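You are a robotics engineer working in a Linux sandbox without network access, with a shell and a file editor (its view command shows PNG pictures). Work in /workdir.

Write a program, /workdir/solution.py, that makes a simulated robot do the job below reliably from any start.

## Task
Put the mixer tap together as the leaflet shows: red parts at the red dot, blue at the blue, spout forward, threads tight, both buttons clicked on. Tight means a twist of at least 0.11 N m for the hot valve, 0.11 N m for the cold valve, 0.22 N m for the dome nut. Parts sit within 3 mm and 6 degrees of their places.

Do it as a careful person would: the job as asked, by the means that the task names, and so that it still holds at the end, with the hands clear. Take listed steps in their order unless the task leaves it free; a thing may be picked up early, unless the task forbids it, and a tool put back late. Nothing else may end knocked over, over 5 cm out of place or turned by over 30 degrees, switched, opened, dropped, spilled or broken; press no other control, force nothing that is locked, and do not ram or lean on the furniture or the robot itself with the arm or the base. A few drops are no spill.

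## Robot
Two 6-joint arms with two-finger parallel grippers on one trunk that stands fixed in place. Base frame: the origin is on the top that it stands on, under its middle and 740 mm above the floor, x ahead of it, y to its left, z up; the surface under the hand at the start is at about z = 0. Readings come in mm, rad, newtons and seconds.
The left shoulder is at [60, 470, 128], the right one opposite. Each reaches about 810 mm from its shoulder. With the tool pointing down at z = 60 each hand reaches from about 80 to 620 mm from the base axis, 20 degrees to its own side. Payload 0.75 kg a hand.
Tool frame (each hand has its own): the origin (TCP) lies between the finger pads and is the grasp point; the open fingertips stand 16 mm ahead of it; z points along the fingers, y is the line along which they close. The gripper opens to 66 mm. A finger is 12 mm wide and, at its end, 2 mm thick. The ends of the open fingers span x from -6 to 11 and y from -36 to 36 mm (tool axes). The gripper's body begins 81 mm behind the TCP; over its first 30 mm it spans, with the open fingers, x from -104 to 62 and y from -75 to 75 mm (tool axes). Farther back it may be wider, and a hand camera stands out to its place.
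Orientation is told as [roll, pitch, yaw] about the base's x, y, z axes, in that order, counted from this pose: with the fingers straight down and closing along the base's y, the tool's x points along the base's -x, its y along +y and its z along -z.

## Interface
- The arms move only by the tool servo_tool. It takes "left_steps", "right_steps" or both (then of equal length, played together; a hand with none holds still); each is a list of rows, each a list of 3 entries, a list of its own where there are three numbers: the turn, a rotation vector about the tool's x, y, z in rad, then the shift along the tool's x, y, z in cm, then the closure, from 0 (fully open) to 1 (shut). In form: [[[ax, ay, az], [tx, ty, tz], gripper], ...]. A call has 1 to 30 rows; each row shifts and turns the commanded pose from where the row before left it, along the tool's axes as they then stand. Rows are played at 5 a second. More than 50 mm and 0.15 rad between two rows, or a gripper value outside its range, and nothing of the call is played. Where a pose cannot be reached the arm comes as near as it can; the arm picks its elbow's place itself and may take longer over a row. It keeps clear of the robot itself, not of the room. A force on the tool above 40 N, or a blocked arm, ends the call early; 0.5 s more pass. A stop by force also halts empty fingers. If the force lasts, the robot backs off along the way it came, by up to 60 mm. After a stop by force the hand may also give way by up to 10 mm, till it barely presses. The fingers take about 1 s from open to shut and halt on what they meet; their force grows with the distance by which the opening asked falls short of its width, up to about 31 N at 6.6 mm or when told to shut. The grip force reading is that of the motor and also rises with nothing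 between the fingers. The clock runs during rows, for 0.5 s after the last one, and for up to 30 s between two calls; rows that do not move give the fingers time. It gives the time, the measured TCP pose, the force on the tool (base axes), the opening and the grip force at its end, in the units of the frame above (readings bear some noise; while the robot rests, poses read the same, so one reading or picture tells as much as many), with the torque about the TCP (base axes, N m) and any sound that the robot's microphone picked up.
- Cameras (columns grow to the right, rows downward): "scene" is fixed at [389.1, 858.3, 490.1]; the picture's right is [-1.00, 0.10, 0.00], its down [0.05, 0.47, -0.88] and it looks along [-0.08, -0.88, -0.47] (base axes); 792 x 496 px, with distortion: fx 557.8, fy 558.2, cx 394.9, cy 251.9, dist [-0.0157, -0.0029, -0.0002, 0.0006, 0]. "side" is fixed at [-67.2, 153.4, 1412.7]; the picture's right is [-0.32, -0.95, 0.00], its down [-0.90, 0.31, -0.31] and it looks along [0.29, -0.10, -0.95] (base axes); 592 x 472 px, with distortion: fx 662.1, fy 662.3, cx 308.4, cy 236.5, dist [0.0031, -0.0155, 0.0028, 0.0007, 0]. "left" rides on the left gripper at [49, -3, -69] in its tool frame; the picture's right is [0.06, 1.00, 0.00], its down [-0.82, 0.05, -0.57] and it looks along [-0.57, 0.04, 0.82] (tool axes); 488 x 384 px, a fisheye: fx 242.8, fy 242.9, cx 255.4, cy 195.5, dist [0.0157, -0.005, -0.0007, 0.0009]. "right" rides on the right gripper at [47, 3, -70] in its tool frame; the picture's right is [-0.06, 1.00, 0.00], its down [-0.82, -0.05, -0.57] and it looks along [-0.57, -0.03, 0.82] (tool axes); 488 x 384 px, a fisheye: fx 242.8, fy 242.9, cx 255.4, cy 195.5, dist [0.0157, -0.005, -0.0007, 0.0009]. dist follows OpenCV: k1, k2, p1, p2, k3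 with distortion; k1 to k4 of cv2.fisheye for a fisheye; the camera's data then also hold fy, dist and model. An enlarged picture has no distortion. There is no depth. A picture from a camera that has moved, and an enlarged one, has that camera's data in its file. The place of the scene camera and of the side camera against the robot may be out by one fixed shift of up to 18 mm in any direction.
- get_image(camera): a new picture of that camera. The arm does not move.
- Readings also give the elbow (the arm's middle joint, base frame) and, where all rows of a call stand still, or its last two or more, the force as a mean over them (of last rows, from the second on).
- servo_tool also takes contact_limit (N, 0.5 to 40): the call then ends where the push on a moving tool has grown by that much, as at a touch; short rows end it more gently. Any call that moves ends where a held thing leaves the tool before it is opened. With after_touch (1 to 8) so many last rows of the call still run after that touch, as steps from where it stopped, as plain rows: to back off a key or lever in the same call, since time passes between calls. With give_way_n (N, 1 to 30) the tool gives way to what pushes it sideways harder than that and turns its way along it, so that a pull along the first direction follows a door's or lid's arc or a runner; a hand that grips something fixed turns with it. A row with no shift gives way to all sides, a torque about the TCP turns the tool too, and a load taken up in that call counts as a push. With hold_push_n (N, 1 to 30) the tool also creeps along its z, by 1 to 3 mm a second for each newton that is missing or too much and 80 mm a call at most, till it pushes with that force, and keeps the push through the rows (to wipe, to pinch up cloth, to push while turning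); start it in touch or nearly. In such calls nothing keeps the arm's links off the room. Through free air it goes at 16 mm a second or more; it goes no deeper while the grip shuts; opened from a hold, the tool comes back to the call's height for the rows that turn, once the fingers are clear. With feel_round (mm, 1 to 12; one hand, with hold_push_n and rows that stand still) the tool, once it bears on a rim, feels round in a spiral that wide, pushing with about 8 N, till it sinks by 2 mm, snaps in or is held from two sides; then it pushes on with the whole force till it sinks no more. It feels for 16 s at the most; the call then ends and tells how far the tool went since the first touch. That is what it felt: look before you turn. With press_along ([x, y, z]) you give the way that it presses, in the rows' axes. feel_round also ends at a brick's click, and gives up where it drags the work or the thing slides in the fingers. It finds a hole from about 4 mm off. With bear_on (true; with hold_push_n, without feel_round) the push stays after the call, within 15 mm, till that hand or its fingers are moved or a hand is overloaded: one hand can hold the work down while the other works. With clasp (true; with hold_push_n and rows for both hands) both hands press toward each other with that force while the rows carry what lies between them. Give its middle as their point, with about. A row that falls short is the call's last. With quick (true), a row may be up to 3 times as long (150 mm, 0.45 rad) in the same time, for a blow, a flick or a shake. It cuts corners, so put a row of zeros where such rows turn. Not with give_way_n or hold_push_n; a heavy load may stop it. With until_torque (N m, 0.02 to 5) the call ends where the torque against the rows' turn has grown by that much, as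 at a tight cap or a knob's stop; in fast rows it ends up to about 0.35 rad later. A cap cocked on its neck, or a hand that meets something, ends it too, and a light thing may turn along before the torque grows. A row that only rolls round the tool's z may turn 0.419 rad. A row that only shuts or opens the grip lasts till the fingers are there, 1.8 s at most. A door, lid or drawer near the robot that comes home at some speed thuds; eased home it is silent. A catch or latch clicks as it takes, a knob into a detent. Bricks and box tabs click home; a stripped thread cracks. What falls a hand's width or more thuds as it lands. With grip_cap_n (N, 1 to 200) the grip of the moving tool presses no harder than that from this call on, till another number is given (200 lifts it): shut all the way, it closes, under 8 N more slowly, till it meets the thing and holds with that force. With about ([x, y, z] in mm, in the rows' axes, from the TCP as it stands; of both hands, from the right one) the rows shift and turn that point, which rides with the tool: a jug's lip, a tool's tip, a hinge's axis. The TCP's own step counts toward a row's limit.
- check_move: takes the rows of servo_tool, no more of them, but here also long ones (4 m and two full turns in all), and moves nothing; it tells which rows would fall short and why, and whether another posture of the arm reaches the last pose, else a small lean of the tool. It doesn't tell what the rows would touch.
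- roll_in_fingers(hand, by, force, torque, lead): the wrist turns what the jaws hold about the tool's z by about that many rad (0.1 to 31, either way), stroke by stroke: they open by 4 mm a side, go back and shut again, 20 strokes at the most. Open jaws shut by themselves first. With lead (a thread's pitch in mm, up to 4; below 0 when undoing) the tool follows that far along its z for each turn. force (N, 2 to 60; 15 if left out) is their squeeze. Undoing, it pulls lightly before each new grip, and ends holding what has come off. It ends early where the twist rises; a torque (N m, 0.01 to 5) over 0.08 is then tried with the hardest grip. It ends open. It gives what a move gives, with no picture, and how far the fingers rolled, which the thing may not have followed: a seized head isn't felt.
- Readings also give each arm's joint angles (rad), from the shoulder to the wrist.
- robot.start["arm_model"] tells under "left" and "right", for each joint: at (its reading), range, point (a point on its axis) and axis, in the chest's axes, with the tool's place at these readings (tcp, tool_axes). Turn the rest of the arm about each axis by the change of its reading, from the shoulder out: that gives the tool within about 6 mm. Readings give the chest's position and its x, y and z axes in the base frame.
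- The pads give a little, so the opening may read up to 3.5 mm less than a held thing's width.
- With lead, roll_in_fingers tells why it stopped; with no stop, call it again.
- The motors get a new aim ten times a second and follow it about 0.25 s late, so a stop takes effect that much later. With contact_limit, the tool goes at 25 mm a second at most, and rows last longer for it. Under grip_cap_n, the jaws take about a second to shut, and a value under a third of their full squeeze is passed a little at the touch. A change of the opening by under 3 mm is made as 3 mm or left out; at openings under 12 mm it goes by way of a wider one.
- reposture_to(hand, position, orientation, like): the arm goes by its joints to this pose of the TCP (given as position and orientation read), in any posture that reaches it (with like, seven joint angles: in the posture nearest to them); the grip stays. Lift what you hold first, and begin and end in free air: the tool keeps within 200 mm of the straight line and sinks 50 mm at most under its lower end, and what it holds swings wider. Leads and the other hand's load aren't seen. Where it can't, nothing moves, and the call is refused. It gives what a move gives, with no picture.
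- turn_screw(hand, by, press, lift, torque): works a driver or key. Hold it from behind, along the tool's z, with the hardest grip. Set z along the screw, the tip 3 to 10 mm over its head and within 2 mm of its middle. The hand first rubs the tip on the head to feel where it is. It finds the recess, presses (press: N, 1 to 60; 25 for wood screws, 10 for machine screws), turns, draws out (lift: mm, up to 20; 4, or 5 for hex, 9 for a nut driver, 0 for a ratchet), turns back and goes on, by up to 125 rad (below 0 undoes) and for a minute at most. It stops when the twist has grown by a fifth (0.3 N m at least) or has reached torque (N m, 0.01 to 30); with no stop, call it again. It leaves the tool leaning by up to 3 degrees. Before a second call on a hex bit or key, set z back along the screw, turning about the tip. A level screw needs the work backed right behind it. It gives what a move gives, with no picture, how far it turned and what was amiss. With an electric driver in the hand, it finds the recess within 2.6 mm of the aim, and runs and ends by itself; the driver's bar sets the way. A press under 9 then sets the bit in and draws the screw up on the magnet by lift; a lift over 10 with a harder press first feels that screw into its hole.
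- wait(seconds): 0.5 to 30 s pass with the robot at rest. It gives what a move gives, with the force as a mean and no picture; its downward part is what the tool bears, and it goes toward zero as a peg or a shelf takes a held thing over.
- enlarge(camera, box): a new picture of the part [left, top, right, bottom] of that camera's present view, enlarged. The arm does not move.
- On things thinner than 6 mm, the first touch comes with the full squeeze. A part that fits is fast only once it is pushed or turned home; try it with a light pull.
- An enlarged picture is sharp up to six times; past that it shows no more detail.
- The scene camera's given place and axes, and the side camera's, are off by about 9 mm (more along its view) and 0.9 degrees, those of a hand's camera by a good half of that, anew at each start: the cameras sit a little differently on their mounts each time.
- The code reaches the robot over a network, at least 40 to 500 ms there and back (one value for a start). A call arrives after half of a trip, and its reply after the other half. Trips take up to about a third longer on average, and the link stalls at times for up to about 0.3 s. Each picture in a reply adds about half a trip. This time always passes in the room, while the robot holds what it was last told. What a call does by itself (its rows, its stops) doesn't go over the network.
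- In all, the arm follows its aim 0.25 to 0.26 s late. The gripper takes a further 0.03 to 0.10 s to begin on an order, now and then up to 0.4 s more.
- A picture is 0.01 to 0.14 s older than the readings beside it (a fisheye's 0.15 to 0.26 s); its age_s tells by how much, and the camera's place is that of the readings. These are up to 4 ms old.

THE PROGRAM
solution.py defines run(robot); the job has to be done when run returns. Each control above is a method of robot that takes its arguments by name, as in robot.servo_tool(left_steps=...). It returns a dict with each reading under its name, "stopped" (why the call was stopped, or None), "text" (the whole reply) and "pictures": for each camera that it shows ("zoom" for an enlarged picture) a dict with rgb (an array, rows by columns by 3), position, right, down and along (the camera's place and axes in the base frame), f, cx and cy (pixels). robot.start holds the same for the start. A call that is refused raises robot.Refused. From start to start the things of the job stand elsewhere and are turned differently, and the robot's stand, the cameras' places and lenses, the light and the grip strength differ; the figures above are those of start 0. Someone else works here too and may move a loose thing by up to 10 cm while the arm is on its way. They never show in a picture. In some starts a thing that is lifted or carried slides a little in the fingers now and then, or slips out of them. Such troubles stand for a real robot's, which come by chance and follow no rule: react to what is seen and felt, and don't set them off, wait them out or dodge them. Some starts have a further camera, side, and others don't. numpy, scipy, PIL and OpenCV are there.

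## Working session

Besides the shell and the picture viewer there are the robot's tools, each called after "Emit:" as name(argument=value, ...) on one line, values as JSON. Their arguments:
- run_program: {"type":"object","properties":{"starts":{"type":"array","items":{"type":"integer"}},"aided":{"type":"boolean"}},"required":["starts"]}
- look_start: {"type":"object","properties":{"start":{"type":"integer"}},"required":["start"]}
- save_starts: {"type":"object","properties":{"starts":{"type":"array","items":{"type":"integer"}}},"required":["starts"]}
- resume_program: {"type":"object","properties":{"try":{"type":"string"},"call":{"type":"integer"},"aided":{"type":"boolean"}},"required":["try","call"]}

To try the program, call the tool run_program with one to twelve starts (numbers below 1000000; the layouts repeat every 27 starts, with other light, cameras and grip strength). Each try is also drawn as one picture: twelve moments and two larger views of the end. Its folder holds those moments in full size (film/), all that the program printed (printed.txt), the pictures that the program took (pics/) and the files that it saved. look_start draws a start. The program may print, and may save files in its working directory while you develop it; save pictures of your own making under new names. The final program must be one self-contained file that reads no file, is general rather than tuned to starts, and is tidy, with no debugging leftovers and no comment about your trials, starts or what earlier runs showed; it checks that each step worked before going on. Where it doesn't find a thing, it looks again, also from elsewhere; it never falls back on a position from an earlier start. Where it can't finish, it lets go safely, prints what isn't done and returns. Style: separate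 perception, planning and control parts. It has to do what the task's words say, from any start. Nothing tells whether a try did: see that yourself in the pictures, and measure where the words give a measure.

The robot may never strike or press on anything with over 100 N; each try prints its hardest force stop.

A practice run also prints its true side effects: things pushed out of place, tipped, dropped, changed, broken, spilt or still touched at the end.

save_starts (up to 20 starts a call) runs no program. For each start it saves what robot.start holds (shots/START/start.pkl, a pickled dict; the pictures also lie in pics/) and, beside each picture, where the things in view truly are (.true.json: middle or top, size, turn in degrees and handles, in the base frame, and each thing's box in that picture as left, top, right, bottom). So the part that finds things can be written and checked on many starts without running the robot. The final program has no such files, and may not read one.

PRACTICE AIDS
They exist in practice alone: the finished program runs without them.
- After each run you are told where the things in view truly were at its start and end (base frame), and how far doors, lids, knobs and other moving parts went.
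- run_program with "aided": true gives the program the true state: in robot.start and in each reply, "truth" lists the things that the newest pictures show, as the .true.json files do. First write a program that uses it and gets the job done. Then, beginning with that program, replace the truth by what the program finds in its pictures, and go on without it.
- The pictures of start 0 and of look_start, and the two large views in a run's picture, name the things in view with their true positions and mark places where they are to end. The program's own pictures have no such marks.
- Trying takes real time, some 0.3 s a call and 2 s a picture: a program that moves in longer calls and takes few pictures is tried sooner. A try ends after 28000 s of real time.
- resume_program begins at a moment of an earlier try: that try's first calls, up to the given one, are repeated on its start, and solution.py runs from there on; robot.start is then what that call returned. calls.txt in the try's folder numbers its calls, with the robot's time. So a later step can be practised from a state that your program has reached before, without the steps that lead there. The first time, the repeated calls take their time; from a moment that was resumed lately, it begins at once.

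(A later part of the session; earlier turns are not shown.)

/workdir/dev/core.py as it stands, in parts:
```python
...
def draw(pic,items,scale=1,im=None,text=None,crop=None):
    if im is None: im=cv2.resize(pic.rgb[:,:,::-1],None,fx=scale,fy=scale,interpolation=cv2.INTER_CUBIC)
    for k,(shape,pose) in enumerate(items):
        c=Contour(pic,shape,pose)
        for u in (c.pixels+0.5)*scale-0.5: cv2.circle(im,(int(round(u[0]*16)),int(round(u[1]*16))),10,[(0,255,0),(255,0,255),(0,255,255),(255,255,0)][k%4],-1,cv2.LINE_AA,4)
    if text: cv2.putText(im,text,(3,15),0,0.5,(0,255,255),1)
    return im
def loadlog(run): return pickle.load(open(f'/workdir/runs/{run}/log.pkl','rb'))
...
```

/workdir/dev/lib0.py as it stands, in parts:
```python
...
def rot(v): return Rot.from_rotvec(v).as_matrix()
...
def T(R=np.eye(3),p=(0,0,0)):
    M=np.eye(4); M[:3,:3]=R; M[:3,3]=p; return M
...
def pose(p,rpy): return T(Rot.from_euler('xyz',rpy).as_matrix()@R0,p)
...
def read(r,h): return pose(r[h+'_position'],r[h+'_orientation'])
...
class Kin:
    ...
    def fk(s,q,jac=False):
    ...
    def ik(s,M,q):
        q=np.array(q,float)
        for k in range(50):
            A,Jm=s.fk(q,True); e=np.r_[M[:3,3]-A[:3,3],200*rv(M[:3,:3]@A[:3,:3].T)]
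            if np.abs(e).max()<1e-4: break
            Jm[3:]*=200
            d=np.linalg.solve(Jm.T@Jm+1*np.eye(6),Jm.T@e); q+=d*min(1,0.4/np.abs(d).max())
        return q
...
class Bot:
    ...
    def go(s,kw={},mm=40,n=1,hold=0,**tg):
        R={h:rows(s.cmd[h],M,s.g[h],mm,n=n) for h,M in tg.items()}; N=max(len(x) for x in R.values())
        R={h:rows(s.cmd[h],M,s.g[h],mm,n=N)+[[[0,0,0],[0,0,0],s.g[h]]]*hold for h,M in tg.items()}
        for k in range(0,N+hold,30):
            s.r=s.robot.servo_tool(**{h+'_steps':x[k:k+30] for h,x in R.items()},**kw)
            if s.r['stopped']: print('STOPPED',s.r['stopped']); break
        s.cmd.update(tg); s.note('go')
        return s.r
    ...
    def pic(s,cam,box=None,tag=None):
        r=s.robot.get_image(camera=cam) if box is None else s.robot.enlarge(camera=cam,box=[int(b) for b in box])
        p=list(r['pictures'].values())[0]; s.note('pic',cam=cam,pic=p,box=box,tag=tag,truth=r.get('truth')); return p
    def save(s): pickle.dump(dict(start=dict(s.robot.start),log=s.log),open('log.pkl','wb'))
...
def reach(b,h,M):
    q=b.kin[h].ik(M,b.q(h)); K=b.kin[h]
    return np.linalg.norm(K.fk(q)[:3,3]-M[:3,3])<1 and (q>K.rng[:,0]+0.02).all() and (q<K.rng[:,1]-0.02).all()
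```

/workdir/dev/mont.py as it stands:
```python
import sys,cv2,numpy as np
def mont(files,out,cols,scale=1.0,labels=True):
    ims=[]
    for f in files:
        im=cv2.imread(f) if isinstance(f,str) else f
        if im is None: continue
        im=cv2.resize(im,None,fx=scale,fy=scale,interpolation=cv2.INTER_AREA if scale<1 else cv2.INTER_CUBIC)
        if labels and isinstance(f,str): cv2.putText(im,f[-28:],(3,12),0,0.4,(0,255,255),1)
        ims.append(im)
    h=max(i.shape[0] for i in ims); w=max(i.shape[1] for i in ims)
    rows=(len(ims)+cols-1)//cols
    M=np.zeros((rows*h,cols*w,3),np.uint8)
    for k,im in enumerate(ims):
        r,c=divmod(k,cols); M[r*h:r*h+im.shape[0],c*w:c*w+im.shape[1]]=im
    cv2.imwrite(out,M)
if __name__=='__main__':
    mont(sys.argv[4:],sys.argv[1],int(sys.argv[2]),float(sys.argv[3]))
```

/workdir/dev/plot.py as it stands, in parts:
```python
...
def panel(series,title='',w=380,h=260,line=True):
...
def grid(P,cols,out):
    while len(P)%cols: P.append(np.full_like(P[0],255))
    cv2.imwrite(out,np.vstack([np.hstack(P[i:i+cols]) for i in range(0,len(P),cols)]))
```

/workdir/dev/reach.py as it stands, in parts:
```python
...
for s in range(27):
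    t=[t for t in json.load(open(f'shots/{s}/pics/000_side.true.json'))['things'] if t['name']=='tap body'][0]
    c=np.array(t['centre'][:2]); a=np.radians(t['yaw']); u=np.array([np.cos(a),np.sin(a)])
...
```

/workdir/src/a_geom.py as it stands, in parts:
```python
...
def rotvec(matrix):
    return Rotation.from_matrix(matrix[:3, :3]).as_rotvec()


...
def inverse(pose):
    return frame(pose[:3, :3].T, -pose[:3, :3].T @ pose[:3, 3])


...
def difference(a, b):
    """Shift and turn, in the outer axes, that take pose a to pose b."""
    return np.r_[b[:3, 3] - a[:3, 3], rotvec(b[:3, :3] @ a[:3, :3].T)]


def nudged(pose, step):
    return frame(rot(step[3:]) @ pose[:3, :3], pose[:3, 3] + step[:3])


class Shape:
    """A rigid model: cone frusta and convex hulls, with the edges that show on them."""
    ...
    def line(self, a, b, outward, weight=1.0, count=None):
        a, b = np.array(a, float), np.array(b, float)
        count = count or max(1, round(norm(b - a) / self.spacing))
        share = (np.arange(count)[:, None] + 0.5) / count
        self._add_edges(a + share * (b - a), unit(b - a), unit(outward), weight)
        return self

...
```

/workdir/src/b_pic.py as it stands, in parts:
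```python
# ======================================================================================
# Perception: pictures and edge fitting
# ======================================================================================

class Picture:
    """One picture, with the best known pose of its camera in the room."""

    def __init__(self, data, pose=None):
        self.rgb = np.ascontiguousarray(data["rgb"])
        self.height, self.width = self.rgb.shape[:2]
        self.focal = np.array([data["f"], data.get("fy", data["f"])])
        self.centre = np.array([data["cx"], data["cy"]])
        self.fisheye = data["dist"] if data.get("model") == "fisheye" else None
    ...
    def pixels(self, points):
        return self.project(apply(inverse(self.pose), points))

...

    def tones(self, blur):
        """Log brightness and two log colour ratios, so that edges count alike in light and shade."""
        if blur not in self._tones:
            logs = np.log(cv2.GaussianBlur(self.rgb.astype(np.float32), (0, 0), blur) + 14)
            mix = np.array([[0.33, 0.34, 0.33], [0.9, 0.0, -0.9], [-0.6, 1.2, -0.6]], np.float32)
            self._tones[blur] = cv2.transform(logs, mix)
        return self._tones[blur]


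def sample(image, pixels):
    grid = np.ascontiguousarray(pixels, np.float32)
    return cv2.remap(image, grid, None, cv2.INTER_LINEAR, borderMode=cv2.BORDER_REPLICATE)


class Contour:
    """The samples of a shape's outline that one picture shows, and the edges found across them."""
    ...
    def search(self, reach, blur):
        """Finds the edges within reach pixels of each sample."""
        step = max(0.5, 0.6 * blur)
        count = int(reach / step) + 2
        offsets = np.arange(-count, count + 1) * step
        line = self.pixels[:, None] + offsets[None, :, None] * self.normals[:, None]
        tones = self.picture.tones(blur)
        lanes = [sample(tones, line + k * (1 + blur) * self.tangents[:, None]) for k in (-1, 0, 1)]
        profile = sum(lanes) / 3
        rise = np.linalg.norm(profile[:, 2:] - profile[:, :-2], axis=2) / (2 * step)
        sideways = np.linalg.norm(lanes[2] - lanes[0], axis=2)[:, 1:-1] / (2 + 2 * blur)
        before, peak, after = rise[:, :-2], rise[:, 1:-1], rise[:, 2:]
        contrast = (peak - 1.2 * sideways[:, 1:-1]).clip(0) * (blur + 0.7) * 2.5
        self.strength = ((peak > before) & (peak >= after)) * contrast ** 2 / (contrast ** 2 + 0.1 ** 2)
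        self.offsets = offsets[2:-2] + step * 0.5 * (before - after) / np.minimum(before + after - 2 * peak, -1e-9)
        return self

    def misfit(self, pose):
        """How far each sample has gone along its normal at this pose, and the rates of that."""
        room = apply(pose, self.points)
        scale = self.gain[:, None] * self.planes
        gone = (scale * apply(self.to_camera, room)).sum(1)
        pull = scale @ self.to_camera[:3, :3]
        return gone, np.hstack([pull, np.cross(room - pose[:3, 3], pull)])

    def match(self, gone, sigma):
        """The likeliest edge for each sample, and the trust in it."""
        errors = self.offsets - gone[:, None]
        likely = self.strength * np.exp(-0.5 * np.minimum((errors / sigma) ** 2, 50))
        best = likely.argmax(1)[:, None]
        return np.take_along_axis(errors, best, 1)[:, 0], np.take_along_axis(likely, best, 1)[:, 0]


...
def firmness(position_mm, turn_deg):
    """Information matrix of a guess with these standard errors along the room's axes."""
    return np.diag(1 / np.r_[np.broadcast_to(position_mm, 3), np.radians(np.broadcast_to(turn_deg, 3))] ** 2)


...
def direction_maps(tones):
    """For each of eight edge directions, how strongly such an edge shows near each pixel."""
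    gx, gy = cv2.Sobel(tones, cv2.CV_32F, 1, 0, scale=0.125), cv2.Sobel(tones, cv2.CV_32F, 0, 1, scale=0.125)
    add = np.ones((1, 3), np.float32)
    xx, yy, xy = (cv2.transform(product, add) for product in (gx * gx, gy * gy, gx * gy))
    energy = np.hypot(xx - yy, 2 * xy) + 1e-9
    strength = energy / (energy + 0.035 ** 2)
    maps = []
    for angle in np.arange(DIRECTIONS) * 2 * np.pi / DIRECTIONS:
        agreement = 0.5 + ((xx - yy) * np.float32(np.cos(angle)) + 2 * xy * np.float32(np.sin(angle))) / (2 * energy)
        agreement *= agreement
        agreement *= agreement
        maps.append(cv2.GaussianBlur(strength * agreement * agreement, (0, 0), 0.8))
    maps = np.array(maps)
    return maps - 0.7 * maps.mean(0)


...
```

View /workdir/tmp/m1.png

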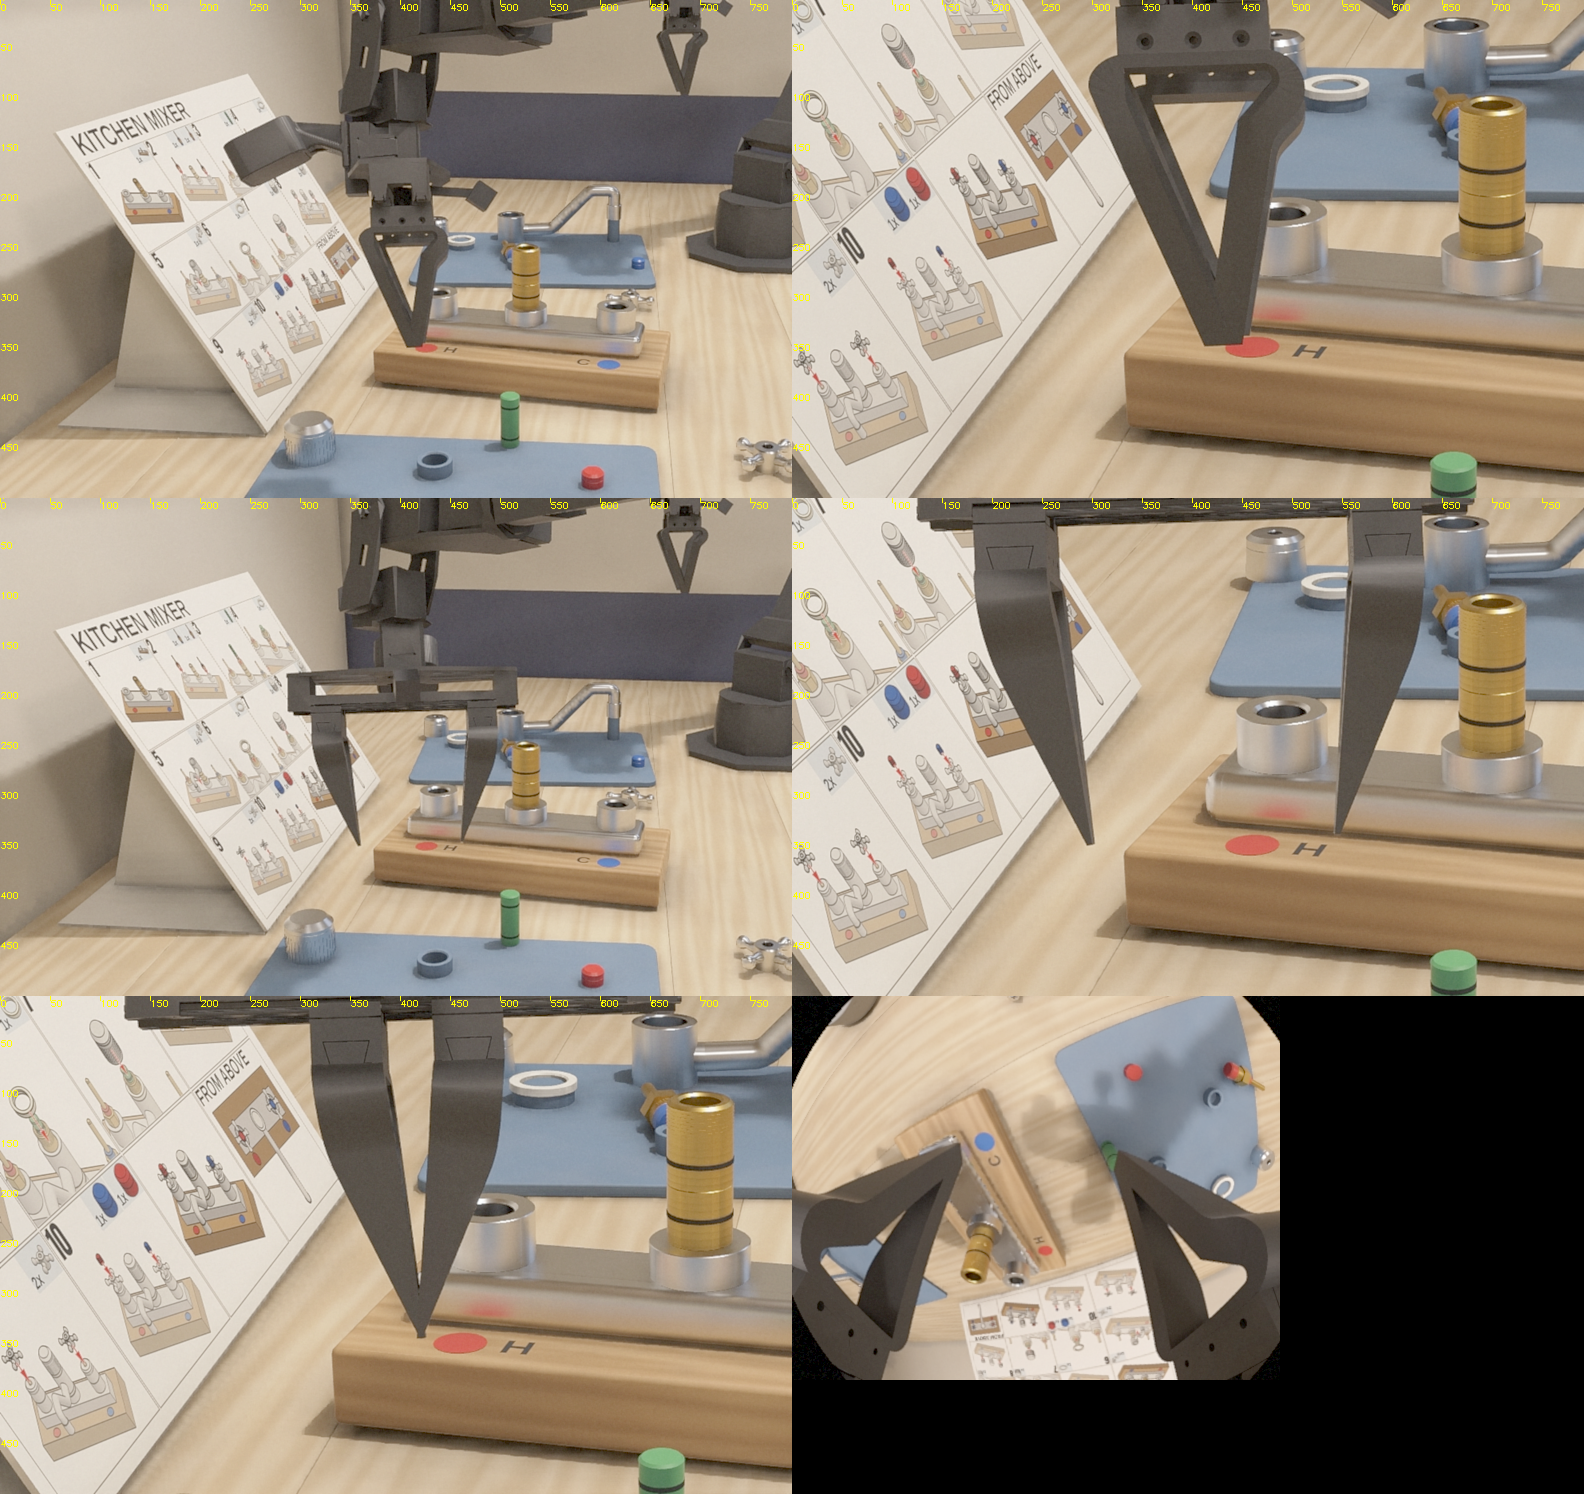

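```bash
cd /workdir; cat > solution.py <<'E'
import sys; sys.path.insert(0,'/workdir/dev')
from lib0 import *
def run(robot):
    b=Bot(robot); b.start0=robot.start
    t=[t for t in robot.start['truth'] if t['name']=='tap body'][0]
    c=np.array([*t['centre'][:2],0]); a=np.radians(t['yaw']); u=np.array([np.cos(a),np.sin(a),0])
    b.go(left=pose([250,300,260],[0,0,0]),right=pose([250,-230,260],[0,0,0]))
    def rep(n): print(n,b.r['right_position'],b.r['right_orientation'],b.r['right_force'],b.r['right_ft_torque'],b.r['right_width'],b.r['right_grip_force'],[(t['centre'],t['yaw'],t['tilt']) for t in b.robot.get_image(camera='side')['truth'] if t['name']=='tap body'])
    G=c+u*90; yaw=a+np.pi
    M=pose(G+[0,0,170],[0,0,yaw]); print(reach(b,'right',M)); b.go(right=M); rep('above')
    G=c+u*55
    M=pose(G+[0,0,100],[0,0,yaw]); b.go(right=M)
    M=pose(G+[0,0,65],[0,0,yaw]); b.go(right=M,mm=10); rep('down'); b.pic('right')
    b.g['right']=1; b.go(right=M,hold=6); rep('shut')
    for k in range(6):
        M=M.copy(); M[:3,3]+=[-25,0,0]; b.go(right=M,mm=6); rep('drag')
    for k in range(4):
        P=M[:3,3]-M[:3,0]*55; R=rot([0,0,0.15]); M=T(R,P-R@P)@M; b.go(right=M,n=4); rep('turn')
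    b.g['right']=0; b.go(right=M,hold=6); M=M.copy(); M[2,3]+=150; b.go(right=M); rep('up')
    b.save()
E
```

```text
(no output)
```

Emit:
run_program(starts=[25], aided=true)

```text
start 25: the program ran to its end; ended at 35 s after 32 calls; force stops 0; side effects: none; picture: runs/009_start25/film.png
truly, at the start (base frame, mm): tap body middle [422.0, -8.0, 68.0], turned -114.0 degrees; valve shroud middle [507.0, 402.0, 22.0], turned -137.0 degrees; cross handle middle [157.0, 273.0, 10.0], turned 104.0 degrees; glide ring middle [480.0, 321.0, 19.0], turned -90.0 degrees; valve shroud middle [376.0, -212.0, 18.0], turned 45.0 degrees; cross handle middle [300.0, -333.0, 18.0], turned -74.0 degrees; glide ring middle [480.0, -381.0, 19.0], turned -90.0 degrees; check valve middle [322.0, 309.0, 32.0], turned -163.0 degrees; swivel spout middle [339.0, -425.0, 51.0], turned -90.0 degrees; hot valve middle [372.0, 372.0, 19.0], turned 128.0 degrees; hot button middle [282.0, 151.0, 9.0], turned 8.0 degrees; cold valve middle [516.0, -435.0, 19.0], turned 54.0 degrees; cold button middle [178.0, -272.0, 7.0], turned 74.0 degrees; dome nut middle [420.0, 299.0, 25.0], turned -76.0 degrees; drying board middle [375.0, 285.0, 10.0], turned -90.0 degrees; drying board middle [375.0, -345.0, 21.0], turned -90.0 degrees
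truly, at the end (base frame, mm): tap body middle [326.0, -13.0, 68.0], turned -118.0 degrees; valve shroud middle [507.0, 402.0, 22.0], turned -137.0 degrees; cross handle middle [157.0, 273.0, 10.0], turned 104.0 degrees; glide ring middle [480.0, 321.0, 19.0], turned -90.0 degrees; valve shroud middle [376.0, -212.0, 18.0], turned 45.0 degrees; cross handle middle [300.0, -333.0, 18.0], turned -74.0 degrees; glide ring middle [480.0, -381.0, 19.0], turned -90.0 degrees; check valve middle [322.0, 309.0, 32.0], turned -163.0 degrees; swivel spout middle [339.0, -425.0, 51.0], turned -90.0 degrees; hot valve middle [372.0, 372.0, 19.0], turned 128.0 degrees; hot button middle [282.0, 151.0, 9.0], turned 8.0 degrees; cold valve middle [516.0, -435.0, 19.0], turned 54.0 degrees; cold button middle [178.0, -272.0, 7.0], turned 74.0 degrees; dome nut middle [420.0, 299.0, 25.0], turned -76.0 degrees; drying board middle [375.0, 285.0, 10.0], turned -90.0 degrees; drying board middle [375.0, -345.0, 21.0], turned -90.0 degrees
True
above [385.1, -89.3, 173.9] [-0.002, -0.003, 1.152] [-5.4, -7.6, -2.2] [0.09, -0.1, 0.01] 66.0 0.0 [([422.0, -8.0, 68.0], -114.0, 0)]
down [401.2, -56.4, 71.6] [-0.003, -0.011, 1.154] [-0.4, 1.0, 3.1] [-0.12, 0.12, 0.0] 66.0 0.0 [([422.0, -8.0, 68.0], -114.0, 0)]
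shut [403.9, -59.0, 70.4] [-0.004, -0.011, 1.15] [5.6, 4.9, 6.5] [-0.18, 0.35, 0.04] 52.0 32.9 [([422.0, -8.0, 68.0], -114.0, 0)]
drag [398.8, -63.2, 69.6] [-0.012, -0.038, 1.112] [20.7, 15.3, 4.8] [0.12, 0.6, 0.04] 52.2 32.5 [([418.0, -11.0, 68.0], -114.0, 0)]
drag [383.4, -72.7, 67.2] [-0.019, -0.026, 1.071] [21.2, 12.5, 3.0] [0.04, 0.52, -0.1] 52.4 32.7 [([406.0, -19.0, 68.0], -117.0, 0)]
drag [366.9, -78.1, 66.1] [-0.022, -0.019, 1.039] [21.0, 8.5, 1.5] [0.05, 0.27, -0.36] 52.4 32.9 [([393.0, -24.0, 68.0], -120.0, 0)]
drag [349.0, -81.4, 65.3] [-0.028, -0.021, 1.02] [20.9, 6.1, 2.3] [0.14, 0.14, -0.43] 52.9 32.9 [([378.0, -27.0, 68.0], -123.0, 0)]
drag [330.3, -83.3, 64.5] [-0.035, -0.016, 1.0] [19.5, 2.0, 1.5] [0.27, 0.07, -0.56] 53.5 33.5 [([361.0, -28.0, 68.0], -126.0, 0)]
drag [306.4, -83.5, 63.0] [-0.038, -0.011, 0.991] [20.5, 0.5, -0.9] [0.12, 0.09, -0.59] 54.6 33.0 [([341.0, -28.0, 68.0], -130.0, 0)]
turn [296.5, -80.7, 63.6] [-0.019, 0.002, 1.066] [8.6, -5.8, -0.1] [0.35, 0.11, -1.31] 56.1 33.4 [([334.0, -23.0, 68.0], -129.0, 0)]
turn [293.2, -77.9, 64.0] [-0.009, 0.007, 1.213] [2.8, -9.8, -0.2] [0.31, 0.11, -1.49] 58.0 33.2 [([328.0, -17.0, 68.0], -124.0, 0)]
STOPPED stopped in row 4 (right hand): the arm was blocked; the commanded pose is now the measured one
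turn [293.4, -75.5, 63.8] [-0.002, 0.005, 1.286] [0.9, 3.2, 2.0] [0.07, 0.28, -0.22] 57.6 33.5 [([325.0, -12.0, 68.0], -120.0, 0)]
turn [296.6, -76.9, 63.9] [0.01, 0.003, 1.315] [-7.4, -4.9, 0.3] [0.35, -0.22, -1.41] 57.4 32.6 [([326.0, -13.0, 68.0], -118.0, 0)]
up [301.6, -75.2, 200.9] [0.009, 0.028, 1.461] [0.0, 1.1, -3.2] [0.17, -0.02, -0.02] 66.0 0.1 [([326.0, -13.0, 68.0], -118.0, 0)]
```

```bash
cd /workdir; python3 - <<'E'
import re
s=open('src/b_pic.py').read()
old=s[s.index('    def tones(self, blur):'):s.index('def sample(')]
new='''    def tones(self, blur):
        """Brightness and two colour differences."""
        if blur not in self._tones:
            mix = np.array([[0.33, 0.34, 0.33], [0.9, 0.0, -0.9], [-0.6, 1.2, -0.6]], np.float32)
            self._tones[blur] = cv2.transform(cv2.GaussianBlur(self.rgb.astype(np.float32), (0, 0), blur), mix)
        return self._tones[blur]


'''
s=s.replace(old,new)
s=s.replace('''        contrast = (peak - 1.2 * sideways[:, 1:-1]).clip(0) * (blur + 0.7) * 2.5
''','''        contrast = (peak - 1.2 * sideways[:, 1:-1]).clip(0) * (blur + 0.7) * 2.5 / (profile[:, 2:-2, 0] + DARK)
''')
s=s.replace('''class Picture:''','''DARK = 14  # added to the brightness that a contrast is measured against, so grain in the shade counts little


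class Picture:''')
s=s.replace('''    strength = energy / (energy + 0.035 ** 2)''','''    strength = energy / (energy + (0.035 * (tones[..., 0] + DARK)) ** 2)''')
open('src/b_pic.py','w').write(s)
E
cat > tmp/f2.py <<'E'
import sys; sys.path.insert(0,'dev')
from core import *
import lib0,glob
def fingers(d,w):
    S=Shape(1.5)
    for s in(-1,1):
        y=lambda v:s*(w/2+v)
        S.line((d['xb'],y(d['t']),16),(d['xd'],y(d['yo']),-30),(1,s,0),1,30)
        S.line((d['xa'],y(d['y0']),16),(d['xc'],y(d['yi']),-55),(-1,-s,0),1,40)
        S.line((-2,y(d['y0']),d['z0']),(7,y(d['y0']),d['z1']),(0,0,1),1.5,8)
    return S
D=dict(xa=-3,xb=8.5,t=1.5,xd=18,yo=23,xc=-28,yi=5.5,y0=0,z0=16,z1=16)
L=loadlog('008_start10')['log']; P=[l for l in L if l['kind']=='pic']
from scipy.optimize import least_squares
ims=[]; data={}
for h in('left','right'):
    data[h]=[]
    for l in P:
        if l['cam']==h and l['r'][h+'_width']>5:
            p=Picture(l['pic']); p.pose=inverse(lib0.read(l['r'],h))@p.told if not data[h] else data[h][0][0].pose
            w=round(l['r'][h+'_width']/13.2)*13.2; data[h].append((p,w))
def fitall(D,M,sig,free):
    # M[h]: pose of the tool in the told tool frame
    for sigma in sig:
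        H=np.eye(12+len(free))*0; g=np.zeros(12+len(free)); H[12:,12:]+=np.eye(len(free))*0.2; sc=[]
        for k,h in enumerate(data):
            pr=firmness(5,0.3); sl=slice(6*k,6*k+6); H[sl,sl]+=pr; g[sl]+=pr@difference(M[h],np.eye(4))
            for p,w in data[h]:
                S=fingers(D,w); c=Contour(p,S,M[h]).search(2.5*sigma+1,0.7 if sigma<3 else 1.5); gone,Jp=c.misfit(M[h]); e,t=c.match(gone,sigma); t=t*c.weights/(2*sigma)**2; sc.append(t.mean()*4*sigma**2)
                Jf=np.zeros((len(e),len(g))); Jf[:,sl]=Jp
                for j,n in enumerate(free):
                    o=(fingers({**D,n:D[n]+1e-3},w).edges[:,:3]-S.edges[:,:3])[c.index]*1e3; Jf[:,12+j]=(o@M[h][:3,:3].T*Jp[:,:3]).sum(1)
                H+=(Jf.T*t)@Jf; g+=(Jf.T*t)@e
        d=np.linalg.solve(H,g)
        for k,h in enumerate(data): M[h]=nudged(M[h],d[6*k:6*k+6])
        for j,n in enumerate(free): D[n]+=d[12+j]
    print(np.round(sc,2)); print({k:round(float(v),2) for k,v in D.items()}); 
    for h in M: print(h,M[h][:3,3],np.degrees(rotvec(M[h])))
M={h:np.eye(4) for h in data}
fitall(D,M,[15,15,10,10,8],[])
fitall(D,M,[8,8,6,6,4,4,3,3,2,2,1.5,1.5,1,1,1],[k for k in D if k not in('xa','z0')])
mont([draw(p,[(fingers(D,w),M[h])],1.2) for h in data for p,w in data[h][:2]+data[h][7:8]],'tmp/m1.png',3)
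E
python3 tmp/f2.py
cat > tmp/pole.py <<'E'
import sys; sys.path.insert(0,'dev')
from core import *
ims=[]
for s in(0,6,8,11,14,17,19,25):
    d=pickle.load(open(f'shots/{s}/start.pkl','rb'))['pictures']['side']; d=dict(d); p=Picture(d)
    xs,ys=np.meshgrid(np.arange(800,-150,-2.5),np.arange(600,-600,-2.5),indexing='ij')
    im=sample(p.rgb,p.pixels(np.dstack([xs,ys,0*xs])))[:,:,::-1].copy()
    f=lambda x,y:(int((600-y)/2.5),int((800-x)/2.5))
    for x,y in((0,0),(60,470),(60,-470),(270,0)): cv2.drawMarker(im,f(x,y),(0,255,0),0,12)
    cv2.putText(im,str(s),(3,15),0,0.6,(0,255,255),1); ims.append(im)
mont(ims,'tmp/m2.png',4)
E
python3 tmp/pole.py
```

```text
[0.87 0.85 0.85 0.85 0.83 0.83 0.8  0.8  0.78 0.76 0.88 0.86 0.87 0.86 0.86 0.86 0.85 0.85 0.8  0.79]
{'xa': -3.0, 'xb': 8.5, 't': 1.5, 'xd': 18.0, 'yo': 23.0, 'xc': -28.0, 'yi': 5.5, 'y0': 0.0, 'z0': 16.0, 'z1': 16.0}
left [ 0.88 -3.74 -1.31] [ 0.11 -0.02 -0.05]
right [-4.41  2.58 -3.13] [ 0.03 -0.04 -0.06]
[0.87 0.83 0.83 0.84 0.8  0.83 0.75 0.8  0.72 0.76 0.85 0.88 0.82 0.89 0.74 0.8  0.76 0.51 0.74 0.61]
{'xa': -3.0, 'xb': 7.12, 't': 1.46, 'xd': 16.09, 'yo': 21.95, 'xc': -29.08, 'yi': 7.37, 'y0': 0.03, 'z0': 16.0, 'z1': 15.88}
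left [ 0.78 -3.85  3.64] [ 0.47  0.27 -0.01]
right [-4.75  2.5   1.73] [-0.18 -0.27 -0.34]
```

View /workdir/tmp/m1.png

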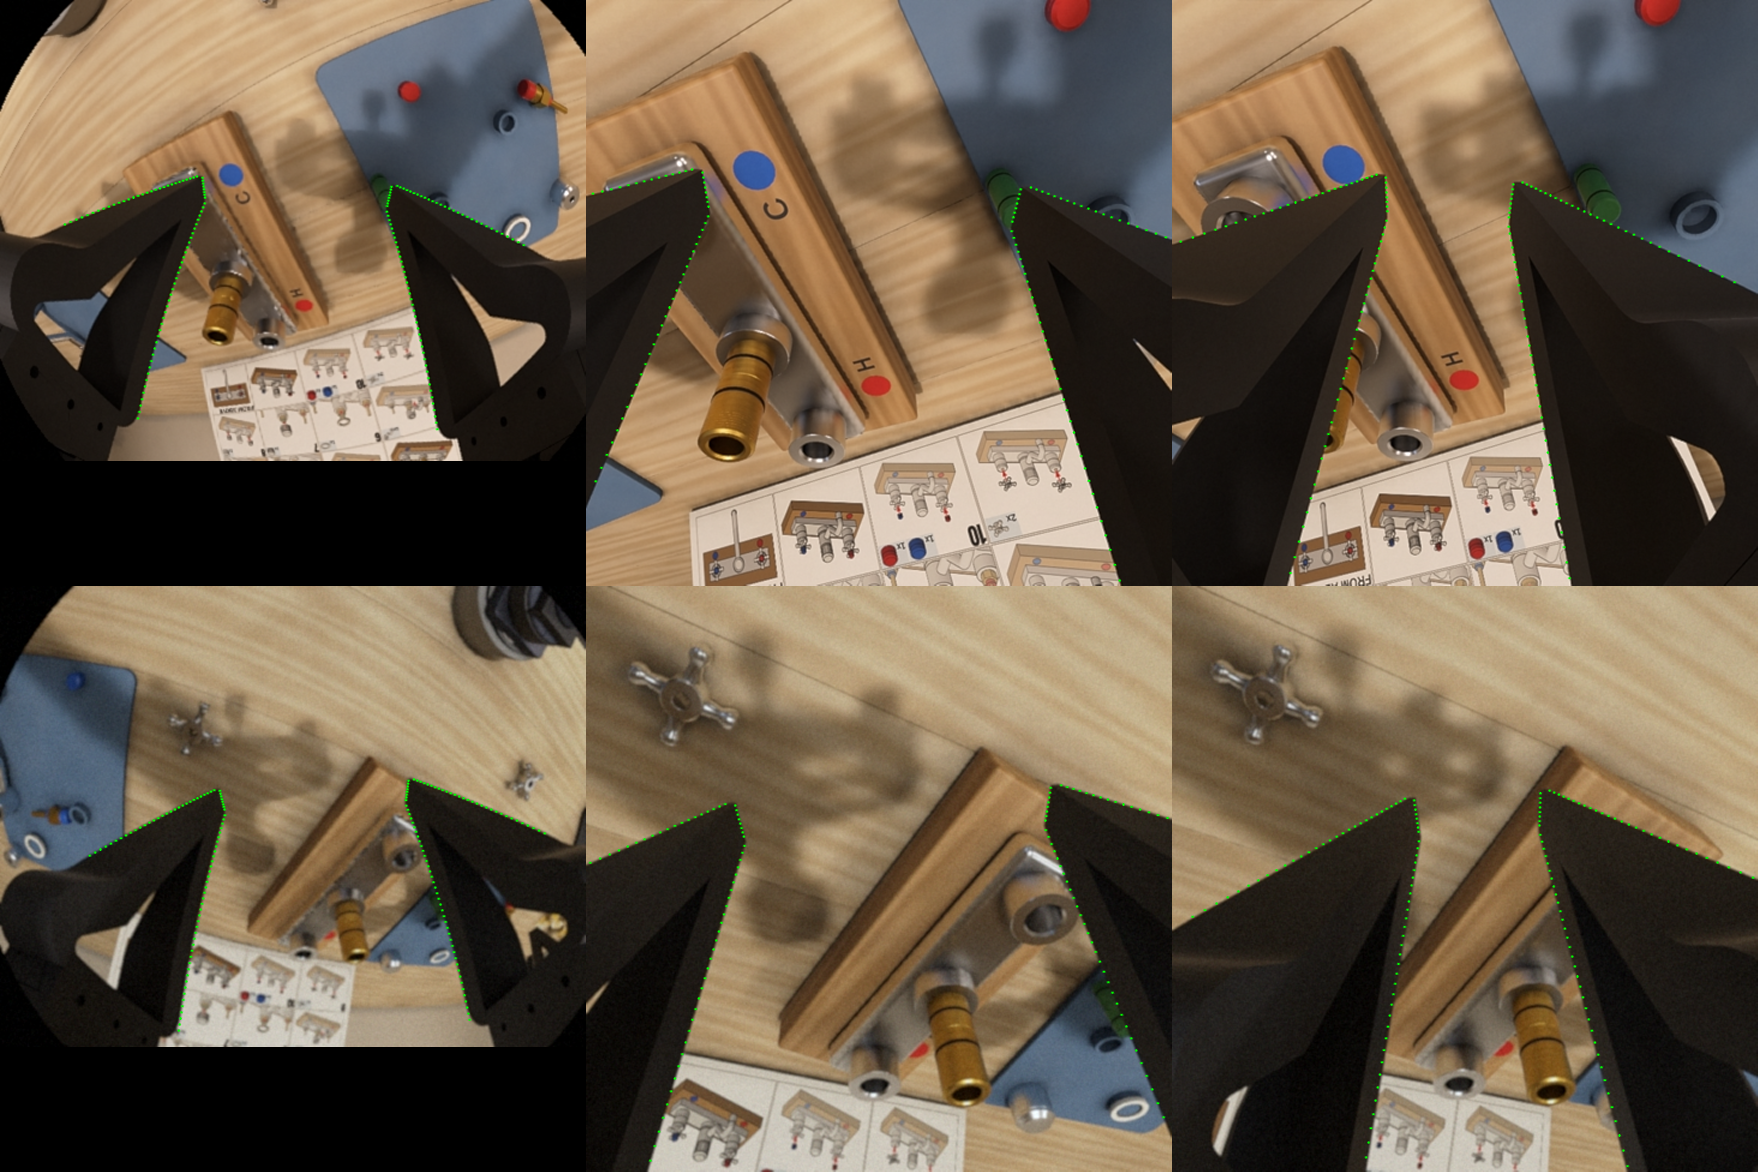

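View /workdir/tmp/m2.png

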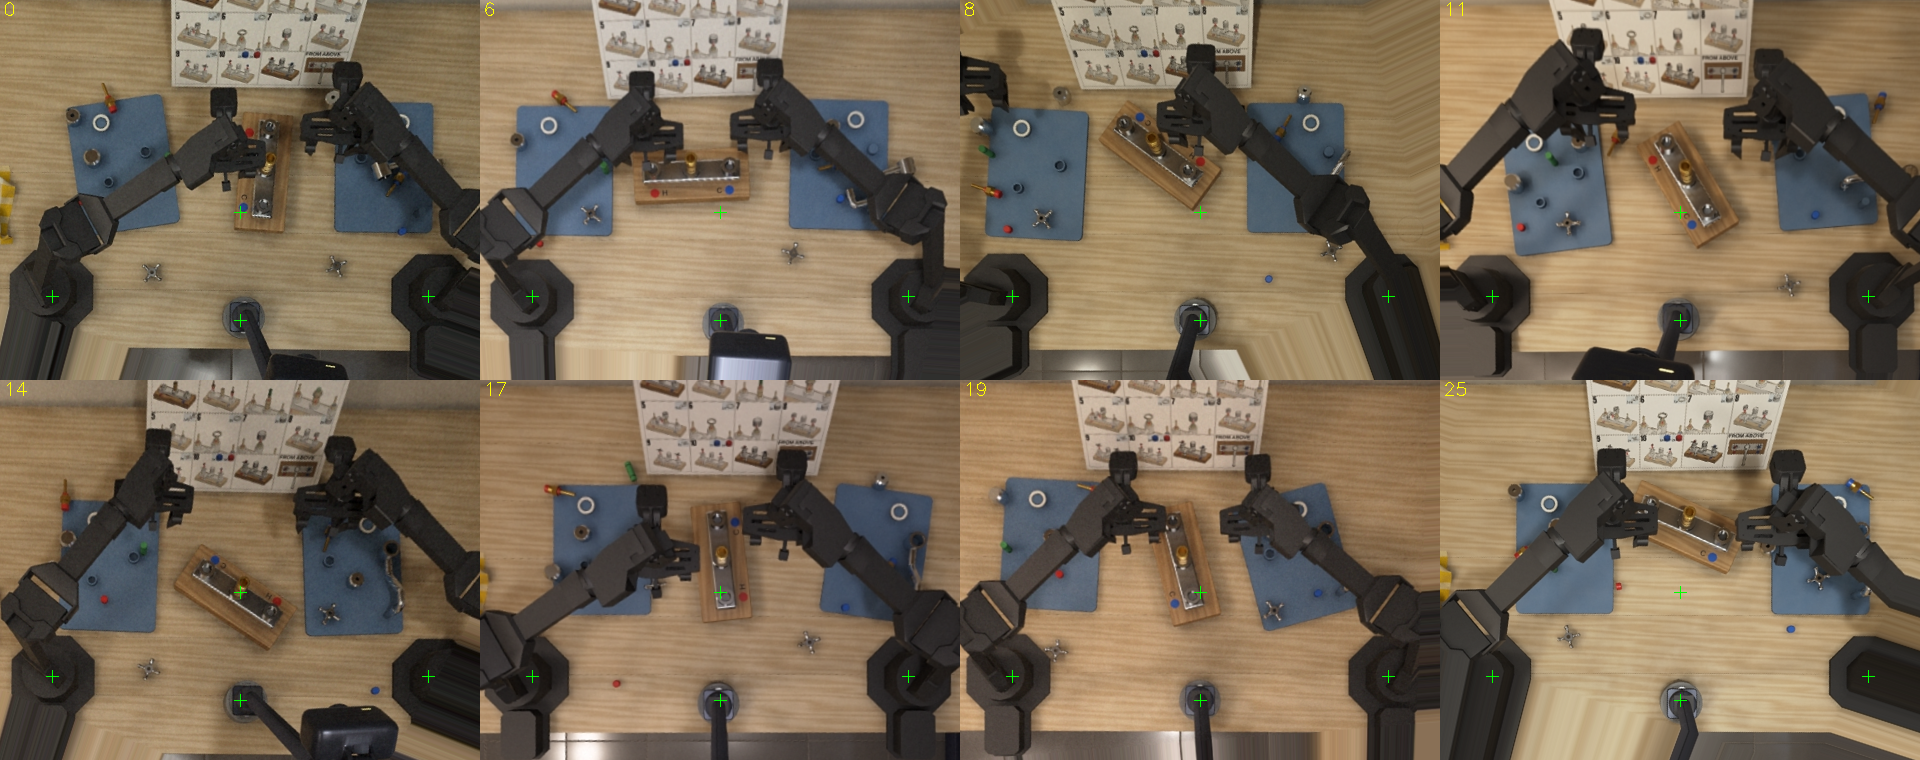

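```bash
cd /workdir; cat > tmp/a5.py <<'E'
import sys; sys.path.insert(0,'dev')
from lib0 import *; from plot import *
np.set_printoptions(precision=2,suppress=True,linewidth=160)
P=[]
for run,h in(('005_start0','left'),('005_start0','right'),('005_start1','right'),('009_start25','right'),('006_start20','right'),('006_start20','left')):
    L=pickle.load(open(f'runs/{run}/log.pkl','rb')); K=Kin(L['start'],h); lg=[l for l in L['log'] if l['kind']=='go']
    if '009' in run: lg=lg[:12]
    q=np.array([np.array(l['r'][h+'_joint angles'])[J] for l in lg])
    qp=np.array([K.ik(read(l['r'],h),qq) for l,qq in zip(lg,q)])
    qc=np.array([K.ik(l['cmd'][h],qq) for l,qq in zip(lg,q)])
    tau=np.array([K.fk(qq,True)[1].T@np.r_[np.array(l['r'].get(h+'_mean force',l['r'][h+'_force']))/1000,l['r'][h+'_ft_torque']] for l,qq in zip(lg,qp)])
    e=qp-qc; ks=[]
    for j in range(6):
        A=np.c_[tau[:,j],np.ones(len(e))]; c=np.linalg.lstsq(A,e[:,j],rcond=None)[0]; ks.append((1/c[0],c[1]*1e3,(e[:,j]-A@c).std()*1e3))
        if run[:3]!='005' or h=='left': P.append(panel([(e[:,j]*1e3,tau[:,j],False)],f'{run} {h} j{j}',w=300,h=200))
    print(run,h); print(np.array(ks).T)
grid(P,6,'tmp/p.png')
E
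python3 tmp/a5.py
```

```text
005_start0 left
[[ 223.42  144.83  294.6   102.16 1436.99   16.22]
 [  -0.51    3.14    2.13    1.18    0.26   -0.06]
 [   2.52    7.88    4.47    2.6     4.66    3.7 ]]
005_start0 right
[[205.97 104.44 265.3   85.12 347.9   47.79]
 [ -0.47  -1.51   3.24   3.84  -2.71  -2.49]
 [  3.25   5.55   3.77   2.9    4.26   3.86]]
005_start1 right
[[1000.09  106.67  248.44  111.27  317.16   38.65]
 [  -0.73   -0.78    2.99    3.38   -2.73   -1.12]
 [   2.64    5.41    3.62    3.01    4.46    4.09]]
009_start25 right
[[  69.62 -540.81  458.02   71.49  219.33    8.88]
 [  -1.1     2.12   -8.37    0.64    4.08   -2.76]
 [   4.32    7.02    5.11    3.22    2.76    6.71]]
006_start20 right
[[ 598.53 -235.72  870.94   55.3   693.29  -98.24]
 [  -0.5    -0.99    1.02   -0.79   -3.24   -2.8 ]
 [   3.46    8.78    9.03    4.41    7.79    6.52]]
006_start20 left
[[-470.05 -348.43 1073.26 -629.75  728.11   12.76]
 [   0.95   -0.63   -0.59   -1.22   -1.08    0.06]
 [   2.79    7.36    7.28    4.88    4.96    3.82]]
```

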